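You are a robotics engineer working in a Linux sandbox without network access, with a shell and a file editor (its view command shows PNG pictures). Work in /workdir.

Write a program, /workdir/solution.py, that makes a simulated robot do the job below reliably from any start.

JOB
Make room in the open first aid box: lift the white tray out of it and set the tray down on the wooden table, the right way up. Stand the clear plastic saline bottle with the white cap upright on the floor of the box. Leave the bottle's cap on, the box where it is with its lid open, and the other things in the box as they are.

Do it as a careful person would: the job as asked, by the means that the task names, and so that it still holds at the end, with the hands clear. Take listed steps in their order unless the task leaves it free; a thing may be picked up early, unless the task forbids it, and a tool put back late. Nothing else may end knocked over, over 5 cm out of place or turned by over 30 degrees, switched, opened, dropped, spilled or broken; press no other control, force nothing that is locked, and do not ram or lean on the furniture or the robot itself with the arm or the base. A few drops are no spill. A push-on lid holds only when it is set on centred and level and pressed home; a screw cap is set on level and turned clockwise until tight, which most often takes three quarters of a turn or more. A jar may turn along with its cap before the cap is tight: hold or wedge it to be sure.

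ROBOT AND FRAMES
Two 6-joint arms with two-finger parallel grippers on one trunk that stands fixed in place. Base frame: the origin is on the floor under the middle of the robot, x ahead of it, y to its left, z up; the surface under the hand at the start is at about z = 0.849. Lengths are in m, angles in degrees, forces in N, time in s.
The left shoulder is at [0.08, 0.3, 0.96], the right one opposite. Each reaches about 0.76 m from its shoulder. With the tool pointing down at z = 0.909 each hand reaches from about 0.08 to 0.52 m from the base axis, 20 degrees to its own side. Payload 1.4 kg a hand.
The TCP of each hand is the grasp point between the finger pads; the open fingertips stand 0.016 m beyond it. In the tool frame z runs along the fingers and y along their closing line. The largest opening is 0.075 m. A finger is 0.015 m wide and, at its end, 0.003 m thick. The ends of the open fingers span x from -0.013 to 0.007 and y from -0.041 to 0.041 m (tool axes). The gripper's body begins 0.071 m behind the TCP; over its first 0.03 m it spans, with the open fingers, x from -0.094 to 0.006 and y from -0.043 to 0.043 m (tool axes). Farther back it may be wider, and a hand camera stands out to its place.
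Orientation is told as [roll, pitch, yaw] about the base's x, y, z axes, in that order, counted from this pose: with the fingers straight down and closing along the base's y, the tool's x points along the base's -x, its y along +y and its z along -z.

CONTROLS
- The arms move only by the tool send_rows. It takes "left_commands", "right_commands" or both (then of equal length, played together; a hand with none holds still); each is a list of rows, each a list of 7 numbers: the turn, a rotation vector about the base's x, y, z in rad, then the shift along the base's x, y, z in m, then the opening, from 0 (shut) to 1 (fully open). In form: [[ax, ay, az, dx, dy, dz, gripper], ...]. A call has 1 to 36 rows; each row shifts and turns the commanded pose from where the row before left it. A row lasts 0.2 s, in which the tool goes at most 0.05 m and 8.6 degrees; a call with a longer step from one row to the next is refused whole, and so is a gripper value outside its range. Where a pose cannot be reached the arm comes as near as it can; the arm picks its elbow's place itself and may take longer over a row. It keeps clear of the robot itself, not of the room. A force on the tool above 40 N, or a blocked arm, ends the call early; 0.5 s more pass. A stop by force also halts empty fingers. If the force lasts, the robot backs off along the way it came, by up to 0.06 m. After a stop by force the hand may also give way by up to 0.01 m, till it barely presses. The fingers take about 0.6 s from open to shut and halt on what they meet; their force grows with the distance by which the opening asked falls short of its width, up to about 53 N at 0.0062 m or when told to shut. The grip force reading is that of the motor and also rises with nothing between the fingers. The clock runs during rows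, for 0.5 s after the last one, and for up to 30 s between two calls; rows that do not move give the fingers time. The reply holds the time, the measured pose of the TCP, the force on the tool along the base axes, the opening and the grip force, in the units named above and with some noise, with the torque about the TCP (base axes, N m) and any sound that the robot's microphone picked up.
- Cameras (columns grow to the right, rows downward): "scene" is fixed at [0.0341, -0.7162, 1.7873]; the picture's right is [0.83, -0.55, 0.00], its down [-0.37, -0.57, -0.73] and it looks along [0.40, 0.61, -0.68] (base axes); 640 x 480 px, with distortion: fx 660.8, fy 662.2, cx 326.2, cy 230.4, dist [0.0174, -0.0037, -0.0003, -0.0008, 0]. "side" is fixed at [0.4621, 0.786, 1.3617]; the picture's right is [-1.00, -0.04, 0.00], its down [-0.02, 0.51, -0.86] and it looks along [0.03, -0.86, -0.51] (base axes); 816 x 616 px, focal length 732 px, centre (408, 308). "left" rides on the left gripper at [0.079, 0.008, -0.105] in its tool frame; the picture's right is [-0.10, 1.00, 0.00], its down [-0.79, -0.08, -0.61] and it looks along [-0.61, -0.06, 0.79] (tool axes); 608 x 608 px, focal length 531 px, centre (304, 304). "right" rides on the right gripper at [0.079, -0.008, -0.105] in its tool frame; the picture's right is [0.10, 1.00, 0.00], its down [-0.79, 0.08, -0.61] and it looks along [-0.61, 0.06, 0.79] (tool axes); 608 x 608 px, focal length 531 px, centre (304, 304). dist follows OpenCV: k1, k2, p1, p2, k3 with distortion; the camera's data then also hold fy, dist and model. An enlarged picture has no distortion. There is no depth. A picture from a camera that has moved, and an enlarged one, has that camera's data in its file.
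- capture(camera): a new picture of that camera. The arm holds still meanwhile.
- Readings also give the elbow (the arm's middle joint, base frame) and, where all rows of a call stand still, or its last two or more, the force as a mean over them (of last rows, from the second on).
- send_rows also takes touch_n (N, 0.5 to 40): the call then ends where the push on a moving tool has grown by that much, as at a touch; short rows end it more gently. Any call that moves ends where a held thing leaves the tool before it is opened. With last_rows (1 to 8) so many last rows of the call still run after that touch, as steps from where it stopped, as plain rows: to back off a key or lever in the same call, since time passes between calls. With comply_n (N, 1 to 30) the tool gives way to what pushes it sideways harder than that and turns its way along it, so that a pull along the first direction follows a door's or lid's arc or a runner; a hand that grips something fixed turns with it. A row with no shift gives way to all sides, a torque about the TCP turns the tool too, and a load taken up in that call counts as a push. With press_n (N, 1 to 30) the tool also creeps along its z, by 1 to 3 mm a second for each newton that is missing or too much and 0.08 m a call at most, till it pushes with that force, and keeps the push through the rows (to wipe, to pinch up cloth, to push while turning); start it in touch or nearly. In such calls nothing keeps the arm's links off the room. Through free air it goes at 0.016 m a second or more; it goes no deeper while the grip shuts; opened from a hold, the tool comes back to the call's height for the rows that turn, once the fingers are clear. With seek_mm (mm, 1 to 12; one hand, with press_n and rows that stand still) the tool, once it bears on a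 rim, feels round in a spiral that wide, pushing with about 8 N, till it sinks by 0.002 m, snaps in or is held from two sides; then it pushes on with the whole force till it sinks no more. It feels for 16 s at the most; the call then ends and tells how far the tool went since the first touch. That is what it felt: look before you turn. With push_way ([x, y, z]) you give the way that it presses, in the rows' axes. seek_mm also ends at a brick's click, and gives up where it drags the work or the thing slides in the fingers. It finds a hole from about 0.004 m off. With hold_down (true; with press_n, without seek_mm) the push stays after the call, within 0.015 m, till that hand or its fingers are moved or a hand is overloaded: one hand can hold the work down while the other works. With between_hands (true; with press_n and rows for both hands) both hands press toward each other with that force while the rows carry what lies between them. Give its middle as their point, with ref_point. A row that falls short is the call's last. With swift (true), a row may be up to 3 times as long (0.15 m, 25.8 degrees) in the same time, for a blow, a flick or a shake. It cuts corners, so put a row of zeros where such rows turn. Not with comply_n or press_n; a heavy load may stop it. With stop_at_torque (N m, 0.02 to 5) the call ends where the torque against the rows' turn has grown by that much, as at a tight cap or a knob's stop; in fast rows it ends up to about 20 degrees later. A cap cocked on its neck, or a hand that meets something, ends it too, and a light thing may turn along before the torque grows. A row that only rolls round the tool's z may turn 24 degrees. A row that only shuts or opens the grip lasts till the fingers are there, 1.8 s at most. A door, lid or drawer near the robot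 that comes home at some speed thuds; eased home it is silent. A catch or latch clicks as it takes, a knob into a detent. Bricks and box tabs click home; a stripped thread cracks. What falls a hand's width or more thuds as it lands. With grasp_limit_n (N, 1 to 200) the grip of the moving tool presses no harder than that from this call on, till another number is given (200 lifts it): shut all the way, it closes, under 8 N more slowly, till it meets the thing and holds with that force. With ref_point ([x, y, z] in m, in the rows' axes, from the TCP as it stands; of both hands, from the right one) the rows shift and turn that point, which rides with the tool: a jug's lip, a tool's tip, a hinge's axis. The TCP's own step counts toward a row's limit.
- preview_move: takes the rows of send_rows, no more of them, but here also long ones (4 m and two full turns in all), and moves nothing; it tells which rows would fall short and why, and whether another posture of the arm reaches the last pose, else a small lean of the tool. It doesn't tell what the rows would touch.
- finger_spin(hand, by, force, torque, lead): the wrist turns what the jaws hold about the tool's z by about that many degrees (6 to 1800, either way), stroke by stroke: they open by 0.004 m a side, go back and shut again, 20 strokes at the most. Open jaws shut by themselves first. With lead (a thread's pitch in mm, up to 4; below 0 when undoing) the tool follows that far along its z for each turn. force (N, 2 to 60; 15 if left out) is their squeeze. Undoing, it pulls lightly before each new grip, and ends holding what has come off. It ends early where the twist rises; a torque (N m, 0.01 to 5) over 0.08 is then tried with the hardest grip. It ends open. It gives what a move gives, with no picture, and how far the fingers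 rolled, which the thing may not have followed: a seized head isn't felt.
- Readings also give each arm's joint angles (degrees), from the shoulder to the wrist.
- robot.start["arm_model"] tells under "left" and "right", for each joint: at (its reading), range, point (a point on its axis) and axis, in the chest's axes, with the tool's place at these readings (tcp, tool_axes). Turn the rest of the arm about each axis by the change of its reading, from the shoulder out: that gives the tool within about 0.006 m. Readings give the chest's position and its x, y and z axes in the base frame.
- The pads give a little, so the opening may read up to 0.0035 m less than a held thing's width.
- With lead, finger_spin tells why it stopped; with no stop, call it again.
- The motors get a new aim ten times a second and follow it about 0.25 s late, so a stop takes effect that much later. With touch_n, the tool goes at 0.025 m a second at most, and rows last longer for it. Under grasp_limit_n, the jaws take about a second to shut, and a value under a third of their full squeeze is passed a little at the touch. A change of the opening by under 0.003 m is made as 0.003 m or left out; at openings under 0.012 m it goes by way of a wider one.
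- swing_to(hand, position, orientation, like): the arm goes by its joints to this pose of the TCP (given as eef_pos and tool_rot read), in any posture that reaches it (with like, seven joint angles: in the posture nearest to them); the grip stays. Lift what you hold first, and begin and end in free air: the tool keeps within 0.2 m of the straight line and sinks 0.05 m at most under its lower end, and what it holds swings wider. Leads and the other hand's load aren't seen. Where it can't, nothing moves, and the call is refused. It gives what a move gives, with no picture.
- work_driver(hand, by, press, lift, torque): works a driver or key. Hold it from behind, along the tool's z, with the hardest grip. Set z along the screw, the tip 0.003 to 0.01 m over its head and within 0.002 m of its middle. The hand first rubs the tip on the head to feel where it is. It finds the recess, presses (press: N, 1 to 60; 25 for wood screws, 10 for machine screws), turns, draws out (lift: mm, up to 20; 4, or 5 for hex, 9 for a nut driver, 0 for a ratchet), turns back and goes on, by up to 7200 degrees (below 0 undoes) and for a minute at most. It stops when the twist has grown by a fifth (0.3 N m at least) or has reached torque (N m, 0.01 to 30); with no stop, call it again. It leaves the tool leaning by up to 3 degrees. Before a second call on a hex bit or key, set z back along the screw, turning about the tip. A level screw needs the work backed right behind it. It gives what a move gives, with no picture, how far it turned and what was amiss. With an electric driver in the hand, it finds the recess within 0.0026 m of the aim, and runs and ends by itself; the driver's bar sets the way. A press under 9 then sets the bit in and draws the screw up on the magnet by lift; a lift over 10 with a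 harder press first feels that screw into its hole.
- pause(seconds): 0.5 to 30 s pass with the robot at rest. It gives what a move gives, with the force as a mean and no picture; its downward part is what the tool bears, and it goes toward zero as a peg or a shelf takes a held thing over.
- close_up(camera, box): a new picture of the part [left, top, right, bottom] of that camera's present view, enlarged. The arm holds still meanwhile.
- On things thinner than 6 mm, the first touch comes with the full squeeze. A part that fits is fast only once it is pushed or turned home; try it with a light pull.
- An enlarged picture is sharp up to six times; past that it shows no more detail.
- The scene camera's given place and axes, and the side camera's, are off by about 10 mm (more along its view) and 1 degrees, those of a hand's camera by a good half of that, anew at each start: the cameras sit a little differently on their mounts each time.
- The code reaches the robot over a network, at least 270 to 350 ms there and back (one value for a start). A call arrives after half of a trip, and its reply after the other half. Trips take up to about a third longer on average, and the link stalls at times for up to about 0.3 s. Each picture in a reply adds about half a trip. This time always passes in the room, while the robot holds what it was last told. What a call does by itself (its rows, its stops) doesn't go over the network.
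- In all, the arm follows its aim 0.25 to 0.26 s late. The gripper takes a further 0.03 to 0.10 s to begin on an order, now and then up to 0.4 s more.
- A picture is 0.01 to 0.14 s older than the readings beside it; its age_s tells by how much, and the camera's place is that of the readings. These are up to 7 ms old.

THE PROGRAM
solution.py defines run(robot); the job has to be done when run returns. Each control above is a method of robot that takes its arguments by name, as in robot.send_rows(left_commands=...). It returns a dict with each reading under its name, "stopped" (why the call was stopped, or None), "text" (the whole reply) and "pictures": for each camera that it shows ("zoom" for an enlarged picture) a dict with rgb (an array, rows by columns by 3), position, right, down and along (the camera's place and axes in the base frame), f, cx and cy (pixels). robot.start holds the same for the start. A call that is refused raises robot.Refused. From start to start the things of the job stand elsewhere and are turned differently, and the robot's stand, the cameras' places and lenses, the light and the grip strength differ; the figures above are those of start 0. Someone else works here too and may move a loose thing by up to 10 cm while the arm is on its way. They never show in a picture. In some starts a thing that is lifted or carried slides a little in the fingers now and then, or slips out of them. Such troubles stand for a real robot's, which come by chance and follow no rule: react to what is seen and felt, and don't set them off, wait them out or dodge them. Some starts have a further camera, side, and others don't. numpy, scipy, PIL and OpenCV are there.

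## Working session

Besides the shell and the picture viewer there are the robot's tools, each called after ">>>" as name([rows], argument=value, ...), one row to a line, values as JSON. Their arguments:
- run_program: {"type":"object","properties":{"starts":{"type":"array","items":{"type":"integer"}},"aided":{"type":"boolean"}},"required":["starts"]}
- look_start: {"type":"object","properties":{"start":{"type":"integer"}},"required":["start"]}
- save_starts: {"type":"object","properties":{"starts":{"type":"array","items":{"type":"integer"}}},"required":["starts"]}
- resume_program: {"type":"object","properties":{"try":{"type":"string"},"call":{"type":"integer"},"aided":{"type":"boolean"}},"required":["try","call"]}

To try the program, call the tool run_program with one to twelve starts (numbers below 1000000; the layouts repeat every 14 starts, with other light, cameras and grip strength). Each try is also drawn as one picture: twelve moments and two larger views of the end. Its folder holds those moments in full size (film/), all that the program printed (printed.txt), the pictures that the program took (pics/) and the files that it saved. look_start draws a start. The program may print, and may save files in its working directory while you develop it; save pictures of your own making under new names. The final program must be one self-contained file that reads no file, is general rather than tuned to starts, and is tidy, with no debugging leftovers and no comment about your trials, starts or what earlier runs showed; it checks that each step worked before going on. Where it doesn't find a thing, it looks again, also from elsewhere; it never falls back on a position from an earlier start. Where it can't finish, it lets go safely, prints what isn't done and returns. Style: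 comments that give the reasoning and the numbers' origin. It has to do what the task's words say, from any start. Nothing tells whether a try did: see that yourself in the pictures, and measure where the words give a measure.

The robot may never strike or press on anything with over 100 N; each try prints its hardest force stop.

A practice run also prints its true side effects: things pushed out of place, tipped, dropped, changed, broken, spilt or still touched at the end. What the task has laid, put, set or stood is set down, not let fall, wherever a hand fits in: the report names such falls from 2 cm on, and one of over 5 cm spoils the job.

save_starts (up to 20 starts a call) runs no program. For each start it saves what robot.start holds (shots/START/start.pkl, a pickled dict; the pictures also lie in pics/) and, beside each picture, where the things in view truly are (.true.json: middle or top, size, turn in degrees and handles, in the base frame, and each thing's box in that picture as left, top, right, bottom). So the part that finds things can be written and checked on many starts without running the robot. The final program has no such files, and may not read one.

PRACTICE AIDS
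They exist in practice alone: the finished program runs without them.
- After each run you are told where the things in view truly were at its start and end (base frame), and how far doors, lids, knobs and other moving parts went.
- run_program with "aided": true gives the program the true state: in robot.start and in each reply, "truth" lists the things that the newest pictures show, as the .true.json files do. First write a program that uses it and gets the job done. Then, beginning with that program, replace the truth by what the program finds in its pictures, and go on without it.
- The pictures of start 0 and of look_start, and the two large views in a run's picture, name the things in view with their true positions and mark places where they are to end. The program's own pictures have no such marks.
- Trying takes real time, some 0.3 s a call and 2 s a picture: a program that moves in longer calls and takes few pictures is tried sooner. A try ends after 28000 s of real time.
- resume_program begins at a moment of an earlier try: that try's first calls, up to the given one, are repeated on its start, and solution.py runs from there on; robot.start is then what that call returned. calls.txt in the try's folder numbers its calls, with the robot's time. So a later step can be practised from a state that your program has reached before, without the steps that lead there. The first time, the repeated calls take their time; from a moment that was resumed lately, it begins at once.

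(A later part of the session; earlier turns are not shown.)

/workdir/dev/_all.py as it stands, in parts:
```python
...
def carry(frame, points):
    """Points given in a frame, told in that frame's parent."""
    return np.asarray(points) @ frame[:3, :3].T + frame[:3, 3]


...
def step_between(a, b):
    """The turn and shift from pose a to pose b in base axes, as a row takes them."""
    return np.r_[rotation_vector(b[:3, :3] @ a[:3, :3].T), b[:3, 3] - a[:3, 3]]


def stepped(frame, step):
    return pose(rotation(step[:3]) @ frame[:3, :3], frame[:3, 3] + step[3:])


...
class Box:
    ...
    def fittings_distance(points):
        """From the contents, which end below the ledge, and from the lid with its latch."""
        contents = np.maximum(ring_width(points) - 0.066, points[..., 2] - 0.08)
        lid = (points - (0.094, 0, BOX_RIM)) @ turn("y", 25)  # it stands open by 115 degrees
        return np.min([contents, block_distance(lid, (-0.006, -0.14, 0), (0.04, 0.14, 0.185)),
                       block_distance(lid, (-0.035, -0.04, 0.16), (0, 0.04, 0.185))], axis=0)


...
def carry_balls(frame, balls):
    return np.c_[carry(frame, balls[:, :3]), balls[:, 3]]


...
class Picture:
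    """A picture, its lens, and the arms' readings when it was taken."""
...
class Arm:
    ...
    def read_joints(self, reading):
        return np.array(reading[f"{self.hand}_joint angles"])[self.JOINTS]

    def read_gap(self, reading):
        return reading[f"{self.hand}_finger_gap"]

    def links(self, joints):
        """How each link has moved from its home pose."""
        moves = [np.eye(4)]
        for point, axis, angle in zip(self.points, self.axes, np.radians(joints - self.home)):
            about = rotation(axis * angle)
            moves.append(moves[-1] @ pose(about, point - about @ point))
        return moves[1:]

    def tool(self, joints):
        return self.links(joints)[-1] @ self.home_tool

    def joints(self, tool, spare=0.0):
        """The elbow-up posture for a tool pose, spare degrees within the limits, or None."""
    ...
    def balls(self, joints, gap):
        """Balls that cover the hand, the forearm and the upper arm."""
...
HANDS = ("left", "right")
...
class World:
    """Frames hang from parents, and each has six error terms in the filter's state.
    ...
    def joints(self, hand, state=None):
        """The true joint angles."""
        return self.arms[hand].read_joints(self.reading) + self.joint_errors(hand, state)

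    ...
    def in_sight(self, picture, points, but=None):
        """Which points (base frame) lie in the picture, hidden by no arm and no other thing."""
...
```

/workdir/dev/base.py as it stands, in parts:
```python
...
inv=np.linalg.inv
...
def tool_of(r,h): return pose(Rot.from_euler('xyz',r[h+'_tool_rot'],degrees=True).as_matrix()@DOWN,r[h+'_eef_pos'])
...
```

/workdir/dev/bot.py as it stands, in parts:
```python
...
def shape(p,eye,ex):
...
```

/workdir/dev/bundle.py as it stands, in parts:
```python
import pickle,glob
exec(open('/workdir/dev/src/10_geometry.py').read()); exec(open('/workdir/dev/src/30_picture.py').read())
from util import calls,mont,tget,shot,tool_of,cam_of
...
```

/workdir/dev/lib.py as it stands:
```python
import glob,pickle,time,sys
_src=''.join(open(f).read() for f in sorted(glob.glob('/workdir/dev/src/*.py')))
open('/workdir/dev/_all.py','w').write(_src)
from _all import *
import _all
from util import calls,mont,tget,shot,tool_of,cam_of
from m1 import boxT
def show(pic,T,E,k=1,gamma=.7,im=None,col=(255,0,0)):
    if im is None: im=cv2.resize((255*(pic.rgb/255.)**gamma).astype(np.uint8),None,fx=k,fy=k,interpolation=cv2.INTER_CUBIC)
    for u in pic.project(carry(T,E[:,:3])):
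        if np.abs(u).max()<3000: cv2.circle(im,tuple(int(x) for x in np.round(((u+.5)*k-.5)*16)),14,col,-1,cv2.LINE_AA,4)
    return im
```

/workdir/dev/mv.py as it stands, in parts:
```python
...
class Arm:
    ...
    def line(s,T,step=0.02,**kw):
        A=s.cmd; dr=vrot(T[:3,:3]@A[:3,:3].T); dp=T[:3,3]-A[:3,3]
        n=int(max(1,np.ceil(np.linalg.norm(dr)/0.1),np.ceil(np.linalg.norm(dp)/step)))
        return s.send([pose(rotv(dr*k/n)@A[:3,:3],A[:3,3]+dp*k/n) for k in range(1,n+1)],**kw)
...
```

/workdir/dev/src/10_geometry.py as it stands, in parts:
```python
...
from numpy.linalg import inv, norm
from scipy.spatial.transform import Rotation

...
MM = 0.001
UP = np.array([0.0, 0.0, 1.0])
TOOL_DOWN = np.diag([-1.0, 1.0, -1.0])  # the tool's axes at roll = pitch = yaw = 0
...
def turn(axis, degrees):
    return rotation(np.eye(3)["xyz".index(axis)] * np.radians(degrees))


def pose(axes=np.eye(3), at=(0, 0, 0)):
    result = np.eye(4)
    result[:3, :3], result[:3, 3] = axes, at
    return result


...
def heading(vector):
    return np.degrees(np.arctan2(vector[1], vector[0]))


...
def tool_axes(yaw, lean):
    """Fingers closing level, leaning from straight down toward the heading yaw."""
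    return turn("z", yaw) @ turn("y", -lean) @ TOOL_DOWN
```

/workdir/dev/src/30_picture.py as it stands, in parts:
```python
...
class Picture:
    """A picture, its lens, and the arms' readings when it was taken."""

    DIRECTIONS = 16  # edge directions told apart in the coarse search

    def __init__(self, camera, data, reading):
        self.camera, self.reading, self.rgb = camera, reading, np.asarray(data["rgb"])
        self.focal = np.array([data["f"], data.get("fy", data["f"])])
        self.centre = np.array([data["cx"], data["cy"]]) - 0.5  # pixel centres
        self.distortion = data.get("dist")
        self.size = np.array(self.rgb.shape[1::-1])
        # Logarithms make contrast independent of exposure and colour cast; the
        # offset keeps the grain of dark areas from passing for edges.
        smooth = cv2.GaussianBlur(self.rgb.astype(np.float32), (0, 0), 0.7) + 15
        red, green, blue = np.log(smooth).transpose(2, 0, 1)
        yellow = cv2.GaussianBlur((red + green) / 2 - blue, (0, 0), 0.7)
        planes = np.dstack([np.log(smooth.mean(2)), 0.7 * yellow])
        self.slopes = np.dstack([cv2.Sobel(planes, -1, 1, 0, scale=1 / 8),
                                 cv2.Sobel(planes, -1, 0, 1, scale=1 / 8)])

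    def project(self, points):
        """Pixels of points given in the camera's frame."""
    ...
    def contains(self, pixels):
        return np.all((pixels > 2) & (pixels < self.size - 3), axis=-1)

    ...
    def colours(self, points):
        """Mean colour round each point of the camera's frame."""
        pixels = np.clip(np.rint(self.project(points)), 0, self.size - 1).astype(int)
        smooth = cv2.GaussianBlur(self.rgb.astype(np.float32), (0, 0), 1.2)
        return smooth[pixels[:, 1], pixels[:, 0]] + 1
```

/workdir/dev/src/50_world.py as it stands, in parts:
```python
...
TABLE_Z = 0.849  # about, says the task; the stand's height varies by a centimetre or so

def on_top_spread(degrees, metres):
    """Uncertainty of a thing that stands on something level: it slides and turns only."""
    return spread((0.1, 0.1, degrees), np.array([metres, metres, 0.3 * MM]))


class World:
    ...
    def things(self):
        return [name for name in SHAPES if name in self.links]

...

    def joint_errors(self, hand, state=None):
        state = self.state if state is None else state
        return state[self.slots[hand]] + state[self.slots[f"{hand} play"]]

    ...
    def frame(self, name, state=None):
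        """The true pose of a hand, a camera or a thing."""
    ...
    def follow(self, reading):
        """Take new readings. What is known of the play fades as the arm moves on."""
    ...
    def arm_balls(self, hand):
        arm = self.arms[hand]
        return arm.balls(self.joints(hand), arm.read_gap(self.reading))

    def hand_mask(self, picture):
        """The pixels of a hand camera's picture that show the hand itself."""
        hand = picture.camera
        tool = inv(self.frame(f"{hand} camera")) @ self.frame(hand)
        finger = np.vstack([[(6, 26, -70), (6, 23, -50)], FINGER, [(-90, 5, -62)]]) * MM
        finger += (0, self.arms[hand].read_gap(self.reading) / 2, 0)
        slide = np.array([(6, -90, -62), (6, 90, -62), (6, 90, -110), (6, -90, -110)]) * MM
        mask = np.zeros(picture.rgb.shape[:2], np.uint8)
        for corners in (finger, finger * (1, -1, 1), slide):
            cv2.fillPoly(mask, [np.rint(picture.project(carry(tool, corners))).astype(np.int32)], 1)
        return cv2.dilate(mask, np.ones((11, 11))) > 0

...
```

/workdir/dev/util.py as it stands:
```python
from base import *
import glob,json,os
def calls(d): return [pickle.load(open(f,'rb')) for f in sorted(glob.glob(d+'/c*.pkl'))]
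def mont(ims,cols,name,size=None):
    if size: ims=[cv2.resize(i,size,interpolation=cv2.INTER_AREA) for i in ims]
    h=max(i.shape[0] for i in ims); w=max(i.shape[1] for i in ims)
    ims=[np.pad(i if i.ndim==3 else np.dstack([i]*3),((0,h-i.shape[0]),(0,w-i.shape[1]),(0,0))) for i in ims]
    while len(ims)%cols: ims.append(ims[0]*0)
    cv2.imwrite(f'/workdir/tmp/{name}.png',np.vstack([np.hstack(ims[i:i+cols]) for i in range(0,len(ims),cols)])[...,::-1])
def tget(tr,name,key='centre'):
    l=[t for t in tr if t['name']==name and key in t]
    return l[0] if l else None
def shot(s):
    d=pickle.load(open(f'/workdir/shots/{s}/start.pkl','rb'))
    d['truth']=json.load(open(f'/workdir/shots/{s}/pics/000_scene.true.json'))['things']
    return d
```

View /workdir/tmp/a.png

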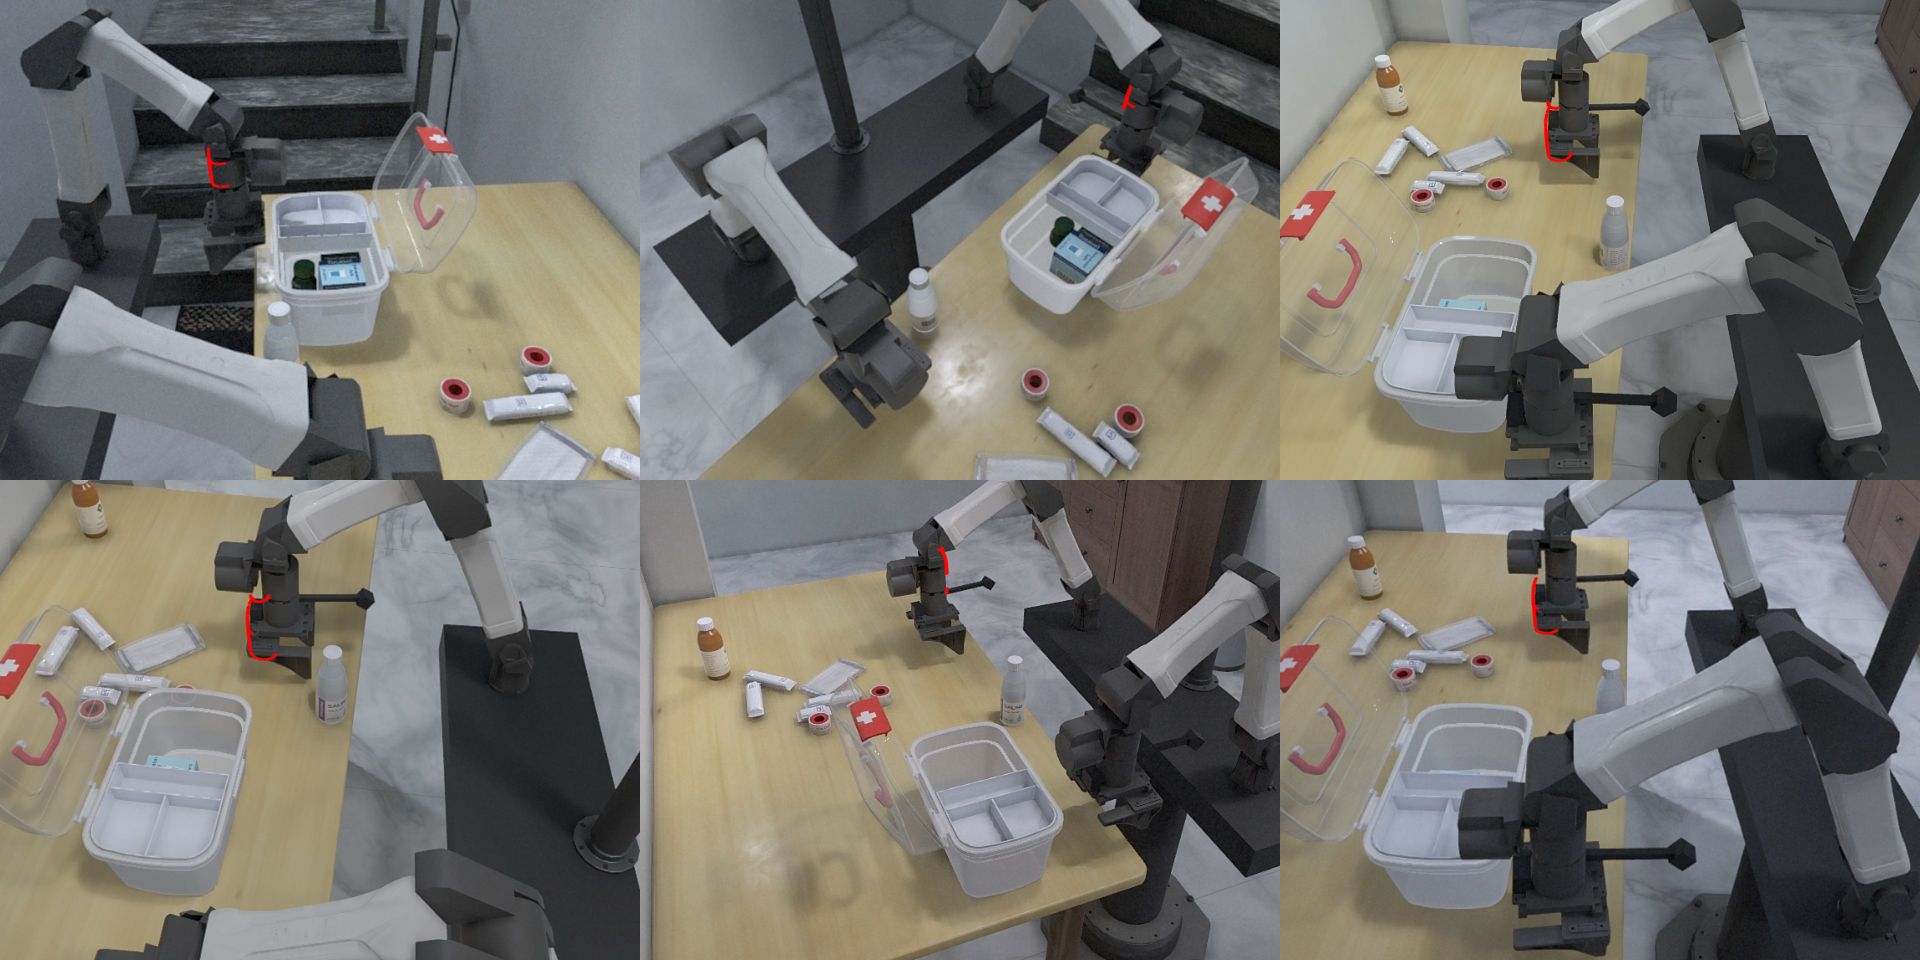

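```bash
cd /workdir/dev; export OMP_NUM_THREADS=1 OPENBLAS_NUM_THREADS=1; cat > f1.py <<'E'
from lib import *
np.set_printoptions(precision=2,suppress=True,linewidth=170)
C=calls('../runs/002_start5'); st=C[0][2]
for h in HANDS:
    a=Arm(h,st); cmd=tool_of(st,h); qp=a.read_joints(st)
    print(h,'fk err',step_between(a.tool(qp),cmd)*[57,57,57,1e3,1e3,1e3],'ik err',a.joints(a.tool(qp))-qp, a.limits.T)
    for n,k,r in C:
        if n=='send_rows' and h+'_commands' in k:
            for row in k[h+'_commands']: cmd=stepped(cmd,np.array(row[:6]))
            qc=a.joints(cmd,-100); q=a.read_joints(r)
            print('q',q.round(),'dir',np.sign(q-qp).astype(int),'cmd-meas',qc-q,'fk',(a.tool(q)-tool_of(r,h))[:3,3]*1e3); qp=q
E
python3 f1.py
```

```text
left fk err [-0.01  0.01  0.01  0.09  0.07  0.15] ik err [ 0.01 -0.   -0.01  0.    0.    0.01] [[-148.  -88.   28.  -88.   25. -118.]
 [ 173.  118.  175.   88.  155.  118.]]
q [  0.  -4. 104.  73.  90.   0.] dir [ 1 -1  1  1  1  1] cmd-meas [ 0.03 -0.37 -0.13  0.2   0.07  0.22] fk [-0.29 -0.49 -0.05]
q [  0. -40. 110.  60.  90.   0.] dir [-1 -1  1 -1 -1 -1] cmd-meas [-0.12  0.13  0.08 -0.52  0.18 -0.12] fk [-0.35 -0.18  0.02]
q [ 53.  -0.  80.  60. 129. -51.] dir [ 1  1 -1 -1  1 -1] cmd-meas [ 0.1   0.1  -0.1  -0.44  0.24 -0.67] fk [-0.07 -0.26 -0.11]
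q [ 53.  10.  75.  73. 129. -52.] dir [ 1  1 -1  1  0 -1] cmd-meas [-0.1   0.53 -0.76  0.61  0.25 -0.18] fk [-0.23 -0.64 -0.22]
q [ 48.  -9.  80.  60. 114. -38.] dir [-1 -1  1 -1 -1  1] cmd-meas [-0.24 -0.24  0.1  -0.32 -0.26  0.12] fk [ 0.   -0.58  0.09]
q [ 48. -10.  79.  84. 114. -38.] dir [-1 -1 -1  1 -1 -1] cmd-meas [ 0.15 -0.05 -0.9   0.79  0.16  0.2 ] fk [ 0.05 -0.08 -0.3 ]
q [ 40. -19.  80.  60. 103. -35.] dir [-1 -1  1 -1 -1  1] cmd-meas [-0.35 -0.13 -0.11 -0.32 -0.31  0.31] fk [-0.1  -0.19  0.04]
q [ 40. -19.  96.  63. 103. -35.] dir [-1 -1  1  1 -1  1] cmd-meas [-0.14  0.17  0.28  0.43  0.01 -0.1 ] fk [-0.51 -0.08 -0.06]
q [17. -0. 81. 60. 58. 62.] dir [-1  1 -1 -1 -1  1] cmd-meas [-0.23  0.35 -0.67 -0.27 -0.37  0.45] fk [-0.42 -0.25  0.04]
q [16. -0. 91. 60. 58. 62.] dir [-1  0  1 -1 -1  1] cmd-meas [-0.12  0.48  0.1   0.06 -0.07  0.05] fk [-0.18 -0.44  0.11]
q [ 20. -16.  81.  60.  60.  63.] dir [ 1 -1 -1  1  1  1] cmd-meas [ 0.12  0.03 -0.75  0.12  0.32  0.29] fk [-0.42 -0.4   0.01]
q [ 20. -16.  97.  65.  61.  63.] dir [ 1 -1  1  1  1  1] cmd-meas [-0.07  0.43 -0.48  0.64 -0.07 -0.02] fk [-0.09  0.18 -0.02]
q [49. -1. 81. 60. 99. 71.] dir [ 1  1 -1 -1  1  1] cmd-meas [-0.06  0.72 -1.24 -0.19 -0.06 -0.05] fk [-0.36  0.18  0.12]
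q [49.  4. 71. 82. 99. 71.] dir [ 0  1 -1  1 -1 -1] cmd-meas [-0.06  0.67 -1.2   1.01  0.15  0.04] fk [-0.28 -0.21  0.01]
q [  3. -11.  80.  60.  43.  73.] dir [-1 -1  1 -1 -1  1] cmd-meas [-0.23  0.06 -0.37 -0.07 -0.41  0.1 ] fk [-0.1  -0.12  0.29]
q [  3. -11. 111.  56.  43.  73.] dir [-1  1  1 -1 -1 -1] cmd-meas [ 0.07 -0.14  0.2  -0.16 -0.1   0.4 ] fk [ 0.04  0.1  -0.3 ]
q [ 38. -10.  81.  60.  89.  76.] dir [ 1  1 -1  1  1  1] cmd-meas [ 0.19  0.44 -1.04  0.51  0.12  0.19] fk [-0.4  -0.65  0.21]
q [ 38. -10.  91.  60.  89.  76.] dir [-1  1  1  1  0  0] cmd-meas [ 0.29  0.33 -0.38  0.33  0.12  0.19] fk [-0.01  0.14 -0.29]
q [ -1. -16.  81.  60.  38.  81.] dir [-1 -1 -1 -1 -1  1] cmd-meas [-0.46 -0.09 -0.86  0.22 -0.59  0.09] fk [-0.42 -0.14  0.52]
q [ -1. -17. 116.  40.  37.  82.] dir [-1 -1  1 -1 -1  1] cmd-meas [-0.06  0.31  0.27 -0.39 -0.18 -0.01] fk [-0.14 -0.36 -0.08]
q [27. -0. 81. 59. 77. 87.] dir [ 1  1 -1  1  1  1] cmd-meas [ 0.19  0.44 -1.16  0.92  0.29  0.12] fk [-0.01  0.11  0.01]
q [27.  1. 68. 78. 77. 87.] dir [ 0  1 -1  1 -1  0] cmd-meas [ 0.18  0.29 -1.19  0.69  0.39  0.12] fk [-0.58 -0.37 -0.03]
q [  0. -40. 110.  60.  90.   0.] dir [-1 -1  1 -1  1 -1] cmd-meas [-0.32 -0.17  0.08 -0.42  0.18 -0.42] fk [-0.32 -0.07 -0.23]
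right fk err [ 0.   -0.01  0.    0.27 -0.01 -0.27] ik err [-0.   -0.01  0.02 -0.01  0.   -0.  ] [[-148.  -88.   28.  -88.   25. -118.]
 [ 173.  118.  175.   88.  155.  118.]]
q [  0.  -4. 103.  73.  90.   0.] dir [-1 -1  1  1 -1  1] cmd-meas [-0.05 -0.37  0.47 -0.    0.02  0.15] fk [-0.27  0.02 -0.08]
q [ -0. -40. 110.  61.  90.  -0.] dir [-1 -1  1 -1 -1 -1] cmd-meas [ 0.45 -0.07  0.41 -0.63  0.24  0.33] fk [-0.09  0.13 -0.35]
q [  58.   -0.   80.   60.  120. -100.] dir [ 1  1 -1 -1  1 -1] cmd-meas [ 0.19  0.45 -0.34 -0.22  0.42 -0.24] fk [-0.26  0.    0.45]
q [  58.   26.   62.   72.  121. -100.] dir [ 1  1 -1  1  1 -1] cmd-meas [ 0.1   1.07 -1.45  0.82  0.23  0.07] fk [-0.09  0.05  0.28]
q [ 25.   1.  79.  61.  80. -96.] dir [-1 -1  1 -1 -1  1] cmd-meas [-0.17 -0.64  0.75 -0.8  -0.36  0.52] fk [-0.02  0.16  0.18]
q [ 25.   9.  65.  73.  80. -96.] dir [-1  1 -1  1 -1  1] cmd-meas [ 0.13  0.59 -0.58  0.21  0.14  0.12] fk [-0.07 -0.39 -0.24]
q [  8.  -7.  79.  61.  53. -69.] dir [-1 -1  1 -1 -1  1] cmd-meas [ 0.07 -0.58  0.67 -0.72 -0.29  0.47] fk [-0.17 -0.24  0.39]
q [  8.  -7.  94.  61.  53. -69.] dir [ 0 -1  1  1 -1  1] cmd-meas [ 0.07 -0.08  0.6  -0.03  0.01  0.17] fk [-0.02 -0.17  0.29]
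q [  6. -19.  81.  60.  73. -65.] dir [-1 -1 -1 -1  1  1] cmd-meas [-0.49  0.47 -1.21  0.07  0.1  -0.05] fk [-0.17  0.04 -0.12]
q [  5. -19.  82.  84.  73. -66.] dir [-1  1  1  1 -1 -1] cmd-meas [ 0.11  0.27 -0.04  0.4   0.19  0.06] fk [-0.26 -0.21  0.06]
q [ 9. -0. 80. 61. 35. 36.] dir [ 1  1 -1 -1 -1  1] cmd-meas [ 0.38  0.12  0.2  -1.14 -0.44  0.96] fk [ 0.04 -0.49 -0.42]
q [10.  4. 90. 64. 35. 37.] dir [ 1  1  1  1 -1  1] cmd-meas [ 0.18  0.16  0.1   0.17 -0.24 -0.03] fk [-0.25  0.14 -0.04]
q [ 52.   0.  81.  60. 101.  48.] dir [ 1 -1 -1 -1  1  1] cmd-meas [ 0.26  0.03 -1.2  -0.02  0.44  0.33] fk [-0.6  -0.07  0.11]
q [ 52.   7.  76.  64. 101.  49.] dir [ 1  1 -1  1  1  1] cmd-meas [ 0.07  0.87 -1.01  0.68  0.14  0.13] fk [-0.48 -0.16  0.2 ]
q [39. -1. 79. 61. 89. 86.] dir [-1 -1  1 -1 -1  1] cmd-meas [-0.02 -0.43  0.59 -0.72 -0.34  0.27] fk [-0.03 -0.17 -0.14]
q [39. -1. 87. 62. 89. 86.] dir [ 0 -1  1  1 -1  0] cmd-meas [-0.02 -0.13  0.33  0.21 -0.14  0.27] fk [-0.37 -0.13  0.17]
q [16. -0. 80. 60. 46. 87.] dir [-1  1 -1 -1 -1  1] cmd-meas [-0.17  0.32 -0.42 -0.23 -0.59 -0.1 ] fk [-0.22 -0.25  0.47]
q [16.  4. 97. 53. 46. 87.] dir [-1  1  1 -1 -1  1] cmd-meas [-0.07  0.46  0.37 -0.3  -0.29 -0.2 ] fk [ 0.15 -0.18  0.18]
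q [11.  1. 80. 60. 46. 86.] dir [-1 -1 -1  1 -1 -1] cmd-meas [-0.07 -0.68  0.19 -0.23 -0.21  0.3 ] fk [-0.4   0.02  0.46]
q [11. 16. 71. 71. 46. 87.] dir [ 0  1 -1  1 -1  1] cmd-meas [-0.07  0.29 -0.03 -0.2  -0.12  0.2 ] fk [-0.37  0.03  0.21]
q [ 37. -29.  79.  61.  76. 103.] dir [ 1 -1  1 -1  1  1] cmd-meas [ 0.52 -0.39  0.82 -0.94  0.44  0.43] fk [-0.13  0.02  0.01]
q [ 37. -29. 119.  30.  76. 103.] dir [ 1 -1  1 -1  1  1] cmd-meas [ 0.1   0.24  0.18 -0.63 -0.07  0.03] fk [-0.11 -0.3  -0.25]
q [ -1. -40. 111.  60.  90.  -0.] dir [-1 -1 -1  1  1 -1] cmd-meas [ 0.65  0.13 -0.79  0.47  0.54  0.13] fk [-0.44 -0.41 -0.23]
```

```bash
cd /workdir/dev; export OMP_NUM_THREADS=1 OPENBLAS_NUM_THREADS=1; cat > p1.py <<'E'
from lib import *
np.set_printoptions(precision=3,suppress=True,linewidth=170)
P=[[0,-40,110,60,90,0],[0,-55,125,50,90,0],[0,-65,140,45,90,0],[0,-70,150,30,90,0],[0,-60,120,75,90,0],[25,-65,140,45,90,0],[0,-75,140,70,90,0]]
d=shot(0); a=Arm('left',d)
for q in P:
    q=np.array(q,float);b=a.balls(q,.075); print(q,a.tool(q)[:3,3],'min',(b[:,:3]-b[:,3:]).min(0),'max',(b[:,:3]+b[:,3:]).max(0),'cam',carry(a.tool(q),[.095,0,-.117]),'elbow',carry(a.links(q)[2],a.points[2]))
R=[]
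for s in range(34):
    d=shot(s); w=World(d); pic=Picture('scene',d['pictures']['scene'],d)
    if s<34: print(s,np.array(d['pictures']['scene']['position']),np.array(d['pictures']['side']['position']),d['left_eef_pos'],d['right_eef_pos'])
    g=np.array([(x,y,z) for x in np.arange(.33,.66,.03) for y in np.arange(-.3,.4,.03) for z in (.85,.95)])
    r=[]
    for q in P:
        for h in HANDS: d[h+'_joint angles']=[*q[:2],0,*q[2:]]
        r.append(w.in_sight(pic,g).mean())
    R.append(r)
print(np.mean(R,0),np.min(R,0))
E
python3 p1.py
```

```text
[  0. -40. 110.  60.  90.   0.] [0.276 0.3   1.114] min [-0.138  0.238  0.912] max [0.298 0.362 1.351] cam [0.125 0.3   1.117] elbow [-0.09   0.3    1.162]
[  0. -55. 125.  50.  90.   0.] [0.26  0.3   1.093] min [-0.184  0.238  0.912] max [0.278 0.362 1.314] cam [0.111 0.3   1.07 ] elbow [-0.136  0.3    1.112]
[  0. -65. 140.  45.  90.   0.] [0.248 0.3   1.035] min [-0.207  0.238  0.912] max [0.267 0.362 1.255] cam [0.099 0.3   1.011] elbow [-0.159  0.3    1.072]
[  0. -70. 150.  30.  90.   0.] [0.274 0.3   1.028] min [-0.216  0.238  0.912] max [0.292 0.362 1.231] cam [0.131 0.3   0.979] elbow [-0.168  0.3    1.05 ]
[  0. -60. 120.  75.  90.   0.] [0.172 0.3   1.066] min [-0.197  0.238  0.912] max [0.203 0.362 1.315] cam [0.023 0.3   1.081] elbow [-0.149  0.3    1.092]
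[ 25. -65. 140.  45.  90.   0.] [0.231 0.221 1.035] min [-0.187  0.167  0.912] max [0.264 0.441 1.255] cam [0.096 0.283 1.011] elbow [-0.139  0.393  1.072]
[  0. -75. 140.  70.  90.   0.] [0.161 0.3   0.985] min [-0.223  0.238  0.912] max [0.192 0.362 1.234] cam [0.011 0.3   1.001] elbow [-0.175  0.3    1.028]
0 [ 0.034 -0.716  1.787] [0.462 0.786 1.362] [0.3069, 0.3006, 0.8849] [0.3995, -0.3031, 0.8844]
1 [-0.067  0.806  2.285] [0.87  0.586 1.343] [0.3964, 0.301, 0.8849] [0.397, -0.3029, 0.8843]
2 [ 0.414 -0.599  1.526] [0.834 0.607 1.29 ] [0.2961, 0.2469, 0.8909] [0.3976, -0.3031, 0.8844]
3 [ 0.716 -0.623  1.528] [0.468 0.768 1.293] [0.3058, 0.3022, 0.8845] [0.3065, -0.2978, 0.8844]
4 [0.621 0.658 1.535] [ 0.791 -0.718  1.255] [0.3078, 0.303, 0.885] [0.3977, -0.2992, 0.8844]
5 [ 0.908 -0.369  1.592] [ 0.077 -1.039  1.387] [0.3981, 0.2975, 0.8854] [0.3975, -0.2994, 0.884]
6 [ 0.177 -0.426  1.599] [ 0.711 -0.686  1.258] [0.3972, 0.3005, 0.8852] [0.3975, -0.2995, 0.8842]
7 [0.87  0.363 1.577] [ 0.812 -0.643  1.27 ] [0.3982, 0.3015, 0.8847] [0.4972, -0.2985, 0.8748]
8 [0.415 0.633 1.503] [ 0.811 -0.679  1.259] [0.3056, 0.3021, 0.8845] [0.3065, -0.3, 0.884]
9 [0.042 0.334 1.692] [ 0.145 -0.727  1.156] [0.3077, 0.2989, 0.8854] [0.398, -0.2997, 0.8846]
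10 [0.113 0.366 1.652] [0.809 1.005 1.479] [0.3051, 0.3027, 0.8848] [0.3976, -0.3031, 0.8842]
11 [ 0.718 -0.391  1.631] [ 0.018 -0.656  1.195] [0.4015, 0.3021, 0.8903] [0.3969, -0.2997, 0.884]
12 [0.751 0.622 1.433] [ 0.427 -0.79   1.23 ] [0.3974, 0.2973, 0.8851] [0.3028, -0.2998, 0.8838]
13 [0.38  0.616 1.582] [0.897 0.61  1.295] [0.3965, 0.2996, 0.8855] [0.3963, -0.3027, 0.8841]
14 [0.059 0.773 1.82 ] [-0.017  0.638  1.2  ] [0.3066, 0.3021, 0.8846] [0.3995, -0.2978, 0.8843]
15 [0.322 0.483 1.686] [0.867 0.613 1.298] [0.3963, 0.3012, 0.8853] [0.3976, -0.3029, 0.8846]
16 [ 0.092 -0.438  1.58 ] [0.911 0.664 1.315] [0.3754, 0.4076, 0.892] [0.3974, -0.3032, 0.8842]
17 [0.559 0.968 1.64 ] [ 0.647 -0.782  1.219] [0.306, 0.3, 0.8848] [0.3067, -0.2979, 0.8843]
18 [0.201 0.647 1.486] [ 0.981 -0.557  1.351] [0.3077, 0.2994, 0.885] [0.3976, -0.3028, 0.8844]
19 [ 0.803 -0.557  1.496] [-0.173 -1.391  1.353] [0.3976, 0.2983, 0.8848] [0.3974, -0.3026, 0.8844]
20 [ 0.239 -0.683  1.894] [0.549 0.704 1.338] [0.3974, 0.3008, 0.8851] [0.3976, -0.2994, 0.8842]
21 [ 0.662 -0.573  1.526] [-0.209 -1.326  1.379] [0.3983, 0.2978, 0.8866] [0.3992, -0.2996, 0.8853]
22 [0.503 0.509 1.642] [ 0.74 -0.72  1.26] [0.3058, 0.3002, 0.8849] [0.3063, -0.3003, 0.8845]
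23 [0.831 0.94  1.649] [ 0.89  -0.561  1.336] [0.3077, 0.2997, 0.885] [0.3979, -0.303, 0.8844]
24 [0.843 0.569 1.458] [ 0.887 -0.62   1.322] [0.3052, 0.2999, 0.8845] [0.3974, -0.303, 0.8841]
25 [0.206 0.415 1.656] [0.865 0.555 1.323] [0.3982, 0.3023, 0.8865] [0.397, -0.3006, 0.8845]
26 [0.674 0.522 1.598] [ 0.357 -1.102  1.39 ] [0.3967, 0.3037, 0.8847] [0.3029, -0.3, 0.884]
27 [0.422 0.672 1.52 ] [-0.184  0.511  1.313] [0.3966, 0.3011, 0.8852] [0.3959, -0.2995, 0.8842]
28 [0.283 0.574 1.61 ] [ 0.611 -0.758  1.202] [0.3067, 0.3021, 0.8844] [0.3994, -0.2979, 0.8845]
29 [ 0.885 -0.272  1.624] [0.935 0.577 1.239] [0.3964, 0.3011, 0.8847] [0.3973, -0.303, 0.8842]
30 [ 0.557 -0.555  1.562] [0.925 0.943 1.384] [0.2951, 0.2473, 0.8899] [0.3975, -0.3031, 0.8843]
31 [0.275 0.651 1.944] [0.373 0.73  1.333] [0.309, 0.3006, 0.8853] [0.3066, -0.2996, 0.8841]
32 [-0.06   0.56   1.939] [0.398 0.772 1.366] [0.3074, 0.3028, 0.885] [0.3972, -0.3028, 0.8844]
33 [ 0.859 -0.508  1.516] [-0.007 -0.637  1.223] [0.3978, 0.2984, 0.8855] [0.3974, -0.2995, 0.8843]
[0.896 0.922 0.931 0.93  0.933 0.931 0.933] [0.74 0.74 0.74 0.74 0.74 0.74 0.74]
```

```bash
cd /workdir/dev; cat > src/60_space.py <<'E'
# ----------------------------------------------------------------------------
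# Where there is room, and ways for the arms through it.
# ----------------------------------------------------------------------------

class Trouble(Exception):
    """A step did not work out; the message says how."""


def tints(colours):
    """Brightness, yellowness and redness as logarithms: shade changes the first only."""
    red, green, blue = np.log(colours).T
    return np.c_[np.log(colours.mean(1)), (red + green) / 2 - blue, red - green]


class Surface:
    """The cells of a level surface that have been seen bare."""

    def __init__(self, low, high, z, cell):
        self.low, self.cell = np.array(low), cell
        grid = np.meshgrid(*(np.arange(a, b, cell) for a, b in zip(low, high)), z, indexing="ij")
        self.points = np.stack(grid, -1).reshape(-1, 3)
        self.bare = np.zeros(grid[0].shape[:2], bool)
        self.mark()

    def patches(self, cells):
        """The cells as a map, without specks and hairlines."""
        return ndimage.binary_opening(cells.reshape(self.bare.shape), np.ones((3, 3)))

    def mark(self, bare=False, covered=False):
        self.bare = (self.bare | bare) & np.logical_not(covered)
        bare = np.pad(self.bare, 1)
        depth = ndimage.distance_transform_edt(bare) - ndimage.distance_transform_edt(~bare)
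        self.room = (depth[1:-1, 1:-1] - 0.5) * self.cell

    def room_at(self, points):
        """Distance to the nearest cell that isn't known to be bare."""
        cells = (points[..., :2] - self.low) / self.cell
        return ndimage.map_coordinates(self.room, np.moveaxis(cells, -1, 0), order=1,
                                       mode="nearest")


class Space:
    MARGIN = 0.025   # kept clear on the way: the arm strays up to a centimetre from its aim
    CLUTTER = 0.035  # height granted to whatever lies where the table wasn't seen bare
    LOW, HIGH = (0.22, -0.56), (0.86, 0.56)  # the part of the room that the work needs

    def __init__(self, world):
        self.world = world
        self.table = Surface(self.LOW, self.HIGH, 0, 5 * MM)
        self.floor = Surface((-0.064, -0.118), (0.064, 0.118), BOX_FLOOR, 2 * MM)
        self.wood = {}  # what each fixed camera saw as wood last time

    def map_table(self, picture, camera):
        """Mark the table's cells that show wood."""
        local = carry(inv(camera) @ self.world.frame("table"), self.table.points)
        # The table's front edge is wood too, and seems to lie beyond the top. Unlike the
        # top, it doesn't also show behind a point 3 cm lower.
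        layers = [local, local - 0.03 * UP @ camera[:3, :3]]
        shown = np.all([picture.contains(picture.project(points)) for points in layers], axis=0)
        top, below = (tints(picture.colours(points)) for points in layers)
        yellow = shown & (top[:, 1] > 0.25)  # wood has about 0.5, white and grey things 0
        if yellow.sum() < 200:
            return
        usual = np.median(top[yellow], axis=0)
        wood = np.all([(tint[:, 0] > usual[0] - 1.1) & (tint[:, 1] > 0.55 * usual[1])
                       & (np.abs(tint[:, 2] - usual[2]) < 0.14) for tint in (top, below)], axis=0)
        covered = False
        if picture.camera in self.wood:
            gone = self.wood[picture.camera] & (top[:, 1] < 0.3 * usual[1])
            gone[gone] = self.world.in_sight(picture, carry(camera, local[gone]))
            covered = self.table.patches(gone)
        if picture.camera not in HANDS:
            self.wood[picture.camera] = wood & shown
        self.table.mark(self.table.patches(wood & shown), covered)

    def distance(self, points, but=()):
        """From the table, what lies on it, and the known things except those named."""
        local = carry(inv(self.world.frame("table")), points)
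        distances = [local[..., 2], self.HIGH[1] + self.MARGIN - np.abs(points[..., 1]),
                     np.hypot(np.maximum(self.table.room_at(local), 0),
                              np.maximum(local[..., 2] - self.CLUTTER, 0))]
        return np.minimum(np.min(distances, axis=0), self.things_distance(points, but))

    def things_distance(self, points, but=()):
        distances = [np.ones(points.shape[:-1])]
        for name in set(self.world.things()) - set(but):
            local = carry(inv(self.world.frame(name)), points)
            distances.append(SHAPES[name].distance(local))
            if name == "box":
                distances.append(Box.fittings_distance(local))
        return np.min(distances, axis=0)

    def clearance(self, hand, path, gap=None, but=()):
        """The least room round an arm and its load over some postures.

        The things named in but count neither as obstacles nor as a load.
        """
        world, arm = self.world, self.world.arms[hand]
        gap = arm.read_gap(world.reading) if gap is None else gap
        balls = [arm.balls(joints, gap) for joints in path]
        load = world.load(hand)
        if load and load not in but:
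            balls += [carry_balls(arm.tool(joints) @ world.grip(load), LOAD_BALLS[load])
                      for joints in path]
        balls = np.vstack(balls)
        other = world.arm_balls(other_hand(hand))
        distances = np.minimum(self.distance(balls[:, :3], (*but, load)),
                               (cdist(balls[:, :3], other[:, :3]) - other[:, 3]).min(1))
        return np.min(distances - balls[:, 3])

    def route(self, hand, goal):
        """Postures to pass on the way to a goal: directly, or over what stands between."""
        arm, start = self.world.arms[hand], self.world.joints(hand)

        def raised(joints):
            # Shoulder back and elbow up; the wrist undoes that, so a load stays level.
            for lift, bend in product((0, -10, -22, -38), (0, -12, 12, 28)):
                via = joints + (0, lift, bend, -lift - bend, 0, 0)
                if lift or bend <= 0:
                    yield np.clip(via, *arm.limits.T) if lift or bend else joints

        @cache
        def passable(a, b, margin):
            steps = int(np.abs(np.subtract(a, b)).max() / 2.5) + 2
            return self.clearance(hand, np.linspace(a, b, steps)) >= margin

        # Near an end that is itself tight, it is enough not to get any tighter.
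        first, last = (min(self.MARGIN, self.clearance(hand, [end]) - 2 * MM)
                       for end in (start, goal))
        routes = [[start, a, b, goal] for a, b in product(raised(start), raised(goal))]
        for route in sorted(routes, key=lambda route: norm(np.diff(route, axis=0), axis=1).sum()):
            middle = min(first if route[1] is start else self.MARGIN,
                         last if route[2] is goal else self.MARGIN, self.MARGIN)
            if all(passable(tuple(a), tuple(b), margin) for a, b, margin
                   in zip(route, route[1:], (first, max(middle, 0.7 * self.MARGIN), last))):
                return route
        raise Trouble(f"the {hand} arm has no free way")

    def viewpoint(self, hand, target, distance, eye=UP):
        """A posture whose camera sees the target, as nearly as it can from that side."""
        arm = self.world.arms[hand]
        mount = inv(self.world.frame(f"{hand} camera")) @ self.world.frame(hand)
        # The fingers fill the picture's lower half, so the target goes 13 degrees higher.
        mount = pose(turn("x", -13)) @ mount
        postures = []
        for slope, bearing, roll in product(range(0, 61, 10), range(-90, 91, 22),
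                                            range(-90, 91, 22)):
            axes = turn("z", bearing) @ turn("y", -slope) @ TOOL_DOWN @ turn("z", 90 + roll)
            joints = arm.joints(pose(axes, target - distance * axes[:, 2]) @ mount, spare=3)
            if joints is not None:
                awkward = norm(joints[4:] - (90, 0)) / 600
                postures.append((norm(axes[:, 2] + eye / norm(eye)) + awkward, joints))
        for _, joints in sorted(postures, key=lambda posture: posture[0]):
            if self.clearance(hand, [joints]) > self.MARGIN + 0.01:
                return joints
        return None


E
cat > src/70_body.py <<'E'
# ----------------------------------------------------------------------------
# Moving and taking pictures.
# ----------------------------------------------------------------------------

class Body:
    PARK = np.array([0.0, -50, 120, 55, 90, 0])  # folded back, high and off the table
    # Degrees by which each joint trails its aim because of friction, as the readings show.
    FRICTION = np.array([0.2, 0.45, 0.55, 0.45, 0.25, 0.2])

    def __init__(self, robot, world, space):
        self.robot, self.world, self.space = robot, world, space
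        # Rows count from the commanded pose, so that is kept here, as joint angles.
        self.aim = {hand: arm.read_joints(robot.start) for hand, arm in world.arms.items()}
        self.gap = {hand: FULL_GAP for hand in HANDS}
        self.fixed_cameras = sorted(set(robot.start["pictures"]) - set(HANDS))

    def play(self, hand, aims, **options):
        """Send one row for each aim. Returns why the robot stopped, or None."""
        arm = self.world.arms[hand]
        poses = [arm.tool(aim) for aim in (self.aim[hand], *aims)]
        rows = [[*step_between(a, b).tolist(), float(self.gap[hand] / FULL_GAP)]
                for a, b in zip(poses, poses[1:])]
        for first in range(0, len(rows), 36):
            reply = self.robot.send_rows(**{f"{hand}_commands": rows[first:first + 36]}, **options)
            self.world.follow(reply)
            if reply["stopped"]:
                self.aim[hand] = arm.read_joints(reply)
                return reply["stopped"]
        self.aim[hand] = aims[-1]
        return None

    def trace(self, hand, postures, pace, **options):
        """Pass through true postures, easing in and out, at about pace metres a row."""
        arm, errors = self.world.arms[hand], self.world.joint_errors(hand)
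        path = np.vstack([np.linspace(a, b, int(np.abs(a - b).max()) + 2)
                          for a, b in zip(postures, postures[1:])])
        poses = [arm.tool(joints) for joints in path]
        steps = np.array([step_between(a, b) for a, b in zip(poses, poses[1:])])
        # A row may go 0.05 m or 0.15 rad, so a radian counts as a third of a metre.
        run = np.r_[0, np.cumsum(np.maximum(norm(steps[:, :3], axis=1) / 3,
                                            norm(steps[:, 3:], axis=1)) + 1e-9)]
        times = np.linspace(0, 1, int(run[-1] / pace) + 3)
        eased = run[-1] * times ** 2 * (3 - 2 * times)
        path = np.stack([np.interp(eased, run, angles) for angles in path.T], 1) - errors
        # The aim keeps its present lead over the joints, which bears the sag. Where a
        # joint turns back, the lead has to swing over by twice the friction.
        lead, aims = self.aim[hand] - arm.read_joints(self.world.reading), []
        for before, joints in zip(path, path[1:]):
            way = np.sign(joints - before)
            missing = np.maximum(self.FRICTION - way * lead, 0)
            lead = lead + way * np.minimum(missing, 2 * np.abs(joints - before))
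            aims.append(joints + lead)
        return self.play(hand, aims + aims[-1:], **options)

    def straight(self, hand, tool, pace=0.008, **options):
        """Take the tool to a true pose in a straight line. Returns why it stopped, or None."""
        start = self.world.frame(hand)
        step = step_between(start, tool)
        postures = [self.world.arms[hand].joints(stepped(start, step * part), spare=-2)
                    for part in np.linspace(0, 1, 9)]
        if any(joints is None for joints in postures):
            raise Trouble(f"the {hand} arm can't reach")
        return self.trace(hand, postures, pace, **options)

    def move(self, hand, tool, within=None, pace=0.008):
        """A straight move, repeated till friction leaves the tool within that distance."""
        for _ in range(5 if within else 1):
            self.insist(self.straight(hand, tool, pace))
            miss = step_between(self.world.frame(hand), tool)
            if within and norm(miss[3:]) + 0.1 * norm(miss[:3]) < within:  # a load is 0.1 m long
                return

    def travel(self, hand, joints):
        pace = 0.016 if self.world.load(hand) else 0.028
        self.insist(self.trace(hand, self.space.route(hand, joints), pace))

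    def park(self, hand):
        if norm(self.world.joints(hand) - self.PARK) > 8:
            self.travel(hand, self.PARK)

    def withdraw(self, hand):
        """Leave the start pose unseen: straight up, higher than the things, then back."""
        start = self.world.frame(hand)
        yaw = heading(start[:3, 1]) - 90
        for height, lean in ((0.07, 0), (0.19, 20)):  # that high, the wrist has to lean
            self.move(hand, pose(tool_axes(yaw, lean), (*start[:2, 3], TABLE_Z + height)), pace=0.02)
        self.insist(self.trace(hand, [self.world.joints(hand), self.PARK], 0.028))

    def fingers(self, hand, gap, **options):
        """Open or shut the fingers, and wait for them. Returns the gap that they reach."""
        self.gap[hand] = gap
        self.play(hand, [self.aim[hand]] * 4, **options)
        return self.world.arms[hand].read_gap(self.world.reading)

    @staticmethod
    def insist(stopped):
        if stopped:
            raise Trouble(f"the move was stopped: {stopped}")

    def picture(self, camera, of=None):
        """A camera's picture, enlarged round a thing if one is named and in view."""
        if of and camera not in HANDS:
            lens = self.robot.start["pictures"][camera]
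            middle = carry(inv(self.world.frame(f"{camera} camera")) @ self.world.frame(of),
                           SHAPES[of].MIDDLE)
            size = np.array(np.shape(lens["rgb"])[1::-1])
            centre = lens["f"] * middle[:2] / middle[2] + (lens["cx"], lens["cy"])
            # Threefold at most: beyond that, rounded white edges blur over too many pixels.
            half = size / 2 * np.clip(2 * lens["f"] * (SHAPES[of].SIZE + 0.03) / middle[2] / size[1],
                                      1 / 3, 1)
            centre = np.clip(centre, half, size - half)
            if half[0] < 0.45 * size[0]:
                box = np.r_[centre - half, centre + half].astype(int).tolist()
                reply = self.robot.close_up(camera=camera, box=box)
                return Picture(camera, reply["pictures"]["zoom"])
        return Picture(camera, self.robot.capture(camera=camera)["pictures"][camera])


E
python3 - <<'E'
import re
def sub(f,a,b,n=1):
    s=open(f).read(); assert a in s,(f,a); open(f,'w').write(s.replace(a,b) if n==0 else s.replace(a,b,n))
sub('src/10_geometry.py',"from scipy.spatial.transform","from scipy import ndimage\nfrom scipy.spatial.distance import cdist\nfrom scipy.spatial.transform")
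sub('src/30_picture.py','''"""A picture, its lens, and the arms' readings when it was taken."""''','"""A picture with its lens."""')
sub('src/30_picture.py','''def __init__(self, camera, data, reading):
        self.camera, self.reading, self.rgb = camera, reading, np.asarray(data["rgb"])''','''def __init__(self, camera, data):
        self.camera, self.rgb = camera, np.asarray(data["rgb"])''')
sub('src/50_world.py','''def on_top_spread''','''def other_hand(hand):
    return HANDS[hand == "left"]


def on_top_spread''')
sub('src/50_world.py','''    def joint_errors(''','''    def grip(self, name):
        """A held thing's pose in the tool's frame."""
        return inv(self.frame(self.links[name][0])) @ self.frame(name)

    def joint_errors(''')
E
python3 - <<'E'
import sys; sys.path.insert(0,'/workdir/dev')
from util import *
for d in ('002_start5','003_start0'):
  for n,k,r in calls('/workdir/runs/'+d):
    if n=='close_up': p=r['pictures']['zoom']; print(k,p['rgb'].shape,{a:p[a] for a in p if a!='rgb'})
print(calls('/workdir/runs/002_start5')[1][2]['text'])
E
```

```text
{'camera': 'scene', 'box': [287, 129, 495, 337]} (480, 640, 3) {'position': array([ 0.9081, -0.3687,  1.5916]), 'right': array([0.5186, 0.855 , 0.    ]), 'down': array([ 0.6398, -0.388 , -0.6634]), 'along': array([-0.5672,  0.344 , -0.7482]), 'f': 1146.1, 'cx': 170.1, 'cy': 233.8, 'age_s': 0.032}
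{'camera': 'scene', 'box': [225, 211, 330, 316]} (480, 640, 3) {'position': array([ 0.9081, -0.3687,  1.5916]), 'right': array([0.5186, 0.855 , 0.    ]), 'down': array([ 0.6398, -0.388 , -0.6634]), 'along': array([-0.5672,  0.344 , -0.7482]), 'f': 2269.3, 'cx': 542.7, 'cy': 88.5, 'age_s': 0.031}
{'camera': 'side', 'box': [240, 211, 500, 470]} (616, 816, 3) {'position': array([ 0.0766, -1.0386,  1.387 ]), 'right': array([ 0.9238, -0.3828,  0.    ]), 'down': array([-0.1316, -0.3175, -0.9391]), 'along': array([ 0.3594,  0.8676, -0.3437]), 'f': 2012.6, 'cx': 498.4, 'cy': 230.7, 'age_s': 0.02}
{'camera': 'side', 'box': [325, 328, 471, 474]} (616, 816, 3) {'position': array([ 0.0766, -1.0386,  1.387 ]), 'right': array([ 0.9238, -0.3828,  0.    ]), 'down': array([-0.1316, -0.3175, -0.9391]), 'along': array([ 0.3594,  0.8676, -0.3437]), 'f': 3570.4, 'cx': 450.2, 'cy': -84.4, 'age_s': 0.016}
{'camera': 'scene', 'box': [95, 125, 224, 253]} (480, 640, 3) {'position': array([ 0.0341, -0.7162,  1.7873]), 'right': array([ 0.8348, -0.5506,  0.    ]), 'down': array([-0.3741, -0.5672, -0.7337]), 'along': array([ 0.404 ,  0.6124, -0.6795]), 'f': 2486.4, 'cx': 945.7, 'cy': 395.2, 'age_s': 0.122}
{'camera': 'scene', 'box': [297, 300, 470, 473]} (480, 640, 3) {'position': array([ 0.0341, -0.7162,  1.7873]), 'right': array([ 0.8348, -0.5506,  0.    ]), 'down': array([-0.3741, -0.5672, -0.7337]), 'along': array([ 0.404 ,  0.6124, -0.6795]), 'f': 1842.2, 'cx': 160.2, 'cy': -193.7, 'age_s': 0.117}
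{'camera': 'side', 'box': [454, 277, 750, 573]} (616, 816, 3) {'position': array([0.4621, 0.786 , 1.3617]), 'right': array([-0.9993, -0.0372,  0.    ]), 'down': array([-0.0188,  0.506 , -0.8623]), 'along': array([ 0.0321, -0.8617, -0.5064]), 'f': 1523.4, 'cx': 4.3, 'cy': 64.5, 'age_s': 0.122}
{'camera': 'side', 'box': [385, 92, 549, 256]} (616, 816, 3) {'position': array([0.4621, 0.786 , 1.3617]), 'right': array([-0.9993, -0.0372,  0.    ]), 'down': array([-0.0188,  0.506 , -0.8623]), 'along': array([ 0.0321, -0.8617, -0.5064]), 'f': 2749.5, 'cx': 186.4, 'cy': 811.3, 'age_s': 0.131}
time: 2.4
left_eef_pos: [0.3009, 0.298, 0.9981]
left_tool_rot: [0.0, -7.7, -0.1]
left_wrist_force: [0.6, -0.4, -0.1]
left_moment: [0.02, -0.03, -0.05]
left_finger_gap: 0.075
left_gripper_force: 0.0
left_joint angles: [0.5, -4.2, 0.0, 103.7, 72.8, 90.0, 0.3]
left_elbow: [0.0611, 0.2999, 1.2232]
right_eef_pos: [0.3976, -0.2992, 0.884]
right_tool_rot: [-0.3, -0.1, 0.6]
right_wrist_force: [-0.9, -0.2, -0.1]
right_moment: [0.01, -0.01, 0.0]
right_finger_gap: 0.075
right_gripper_force: 0.1
right_joint angles: [0.3, 26.8, 0.0, 93.3, 59.8, 90.3, -0.2]
right_elbow: [0.1989, -0.2989, 1.1959]
left joints allow a turn about the tool's z of: [120.0, -120.0]
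chest position: [-0.0002, -0.0001, 0.96]
chest axes: [[1.0, 0.0, 0.0], [0.0, 1.0, 0.0], [0.0, 0.0, 1.0]]
```

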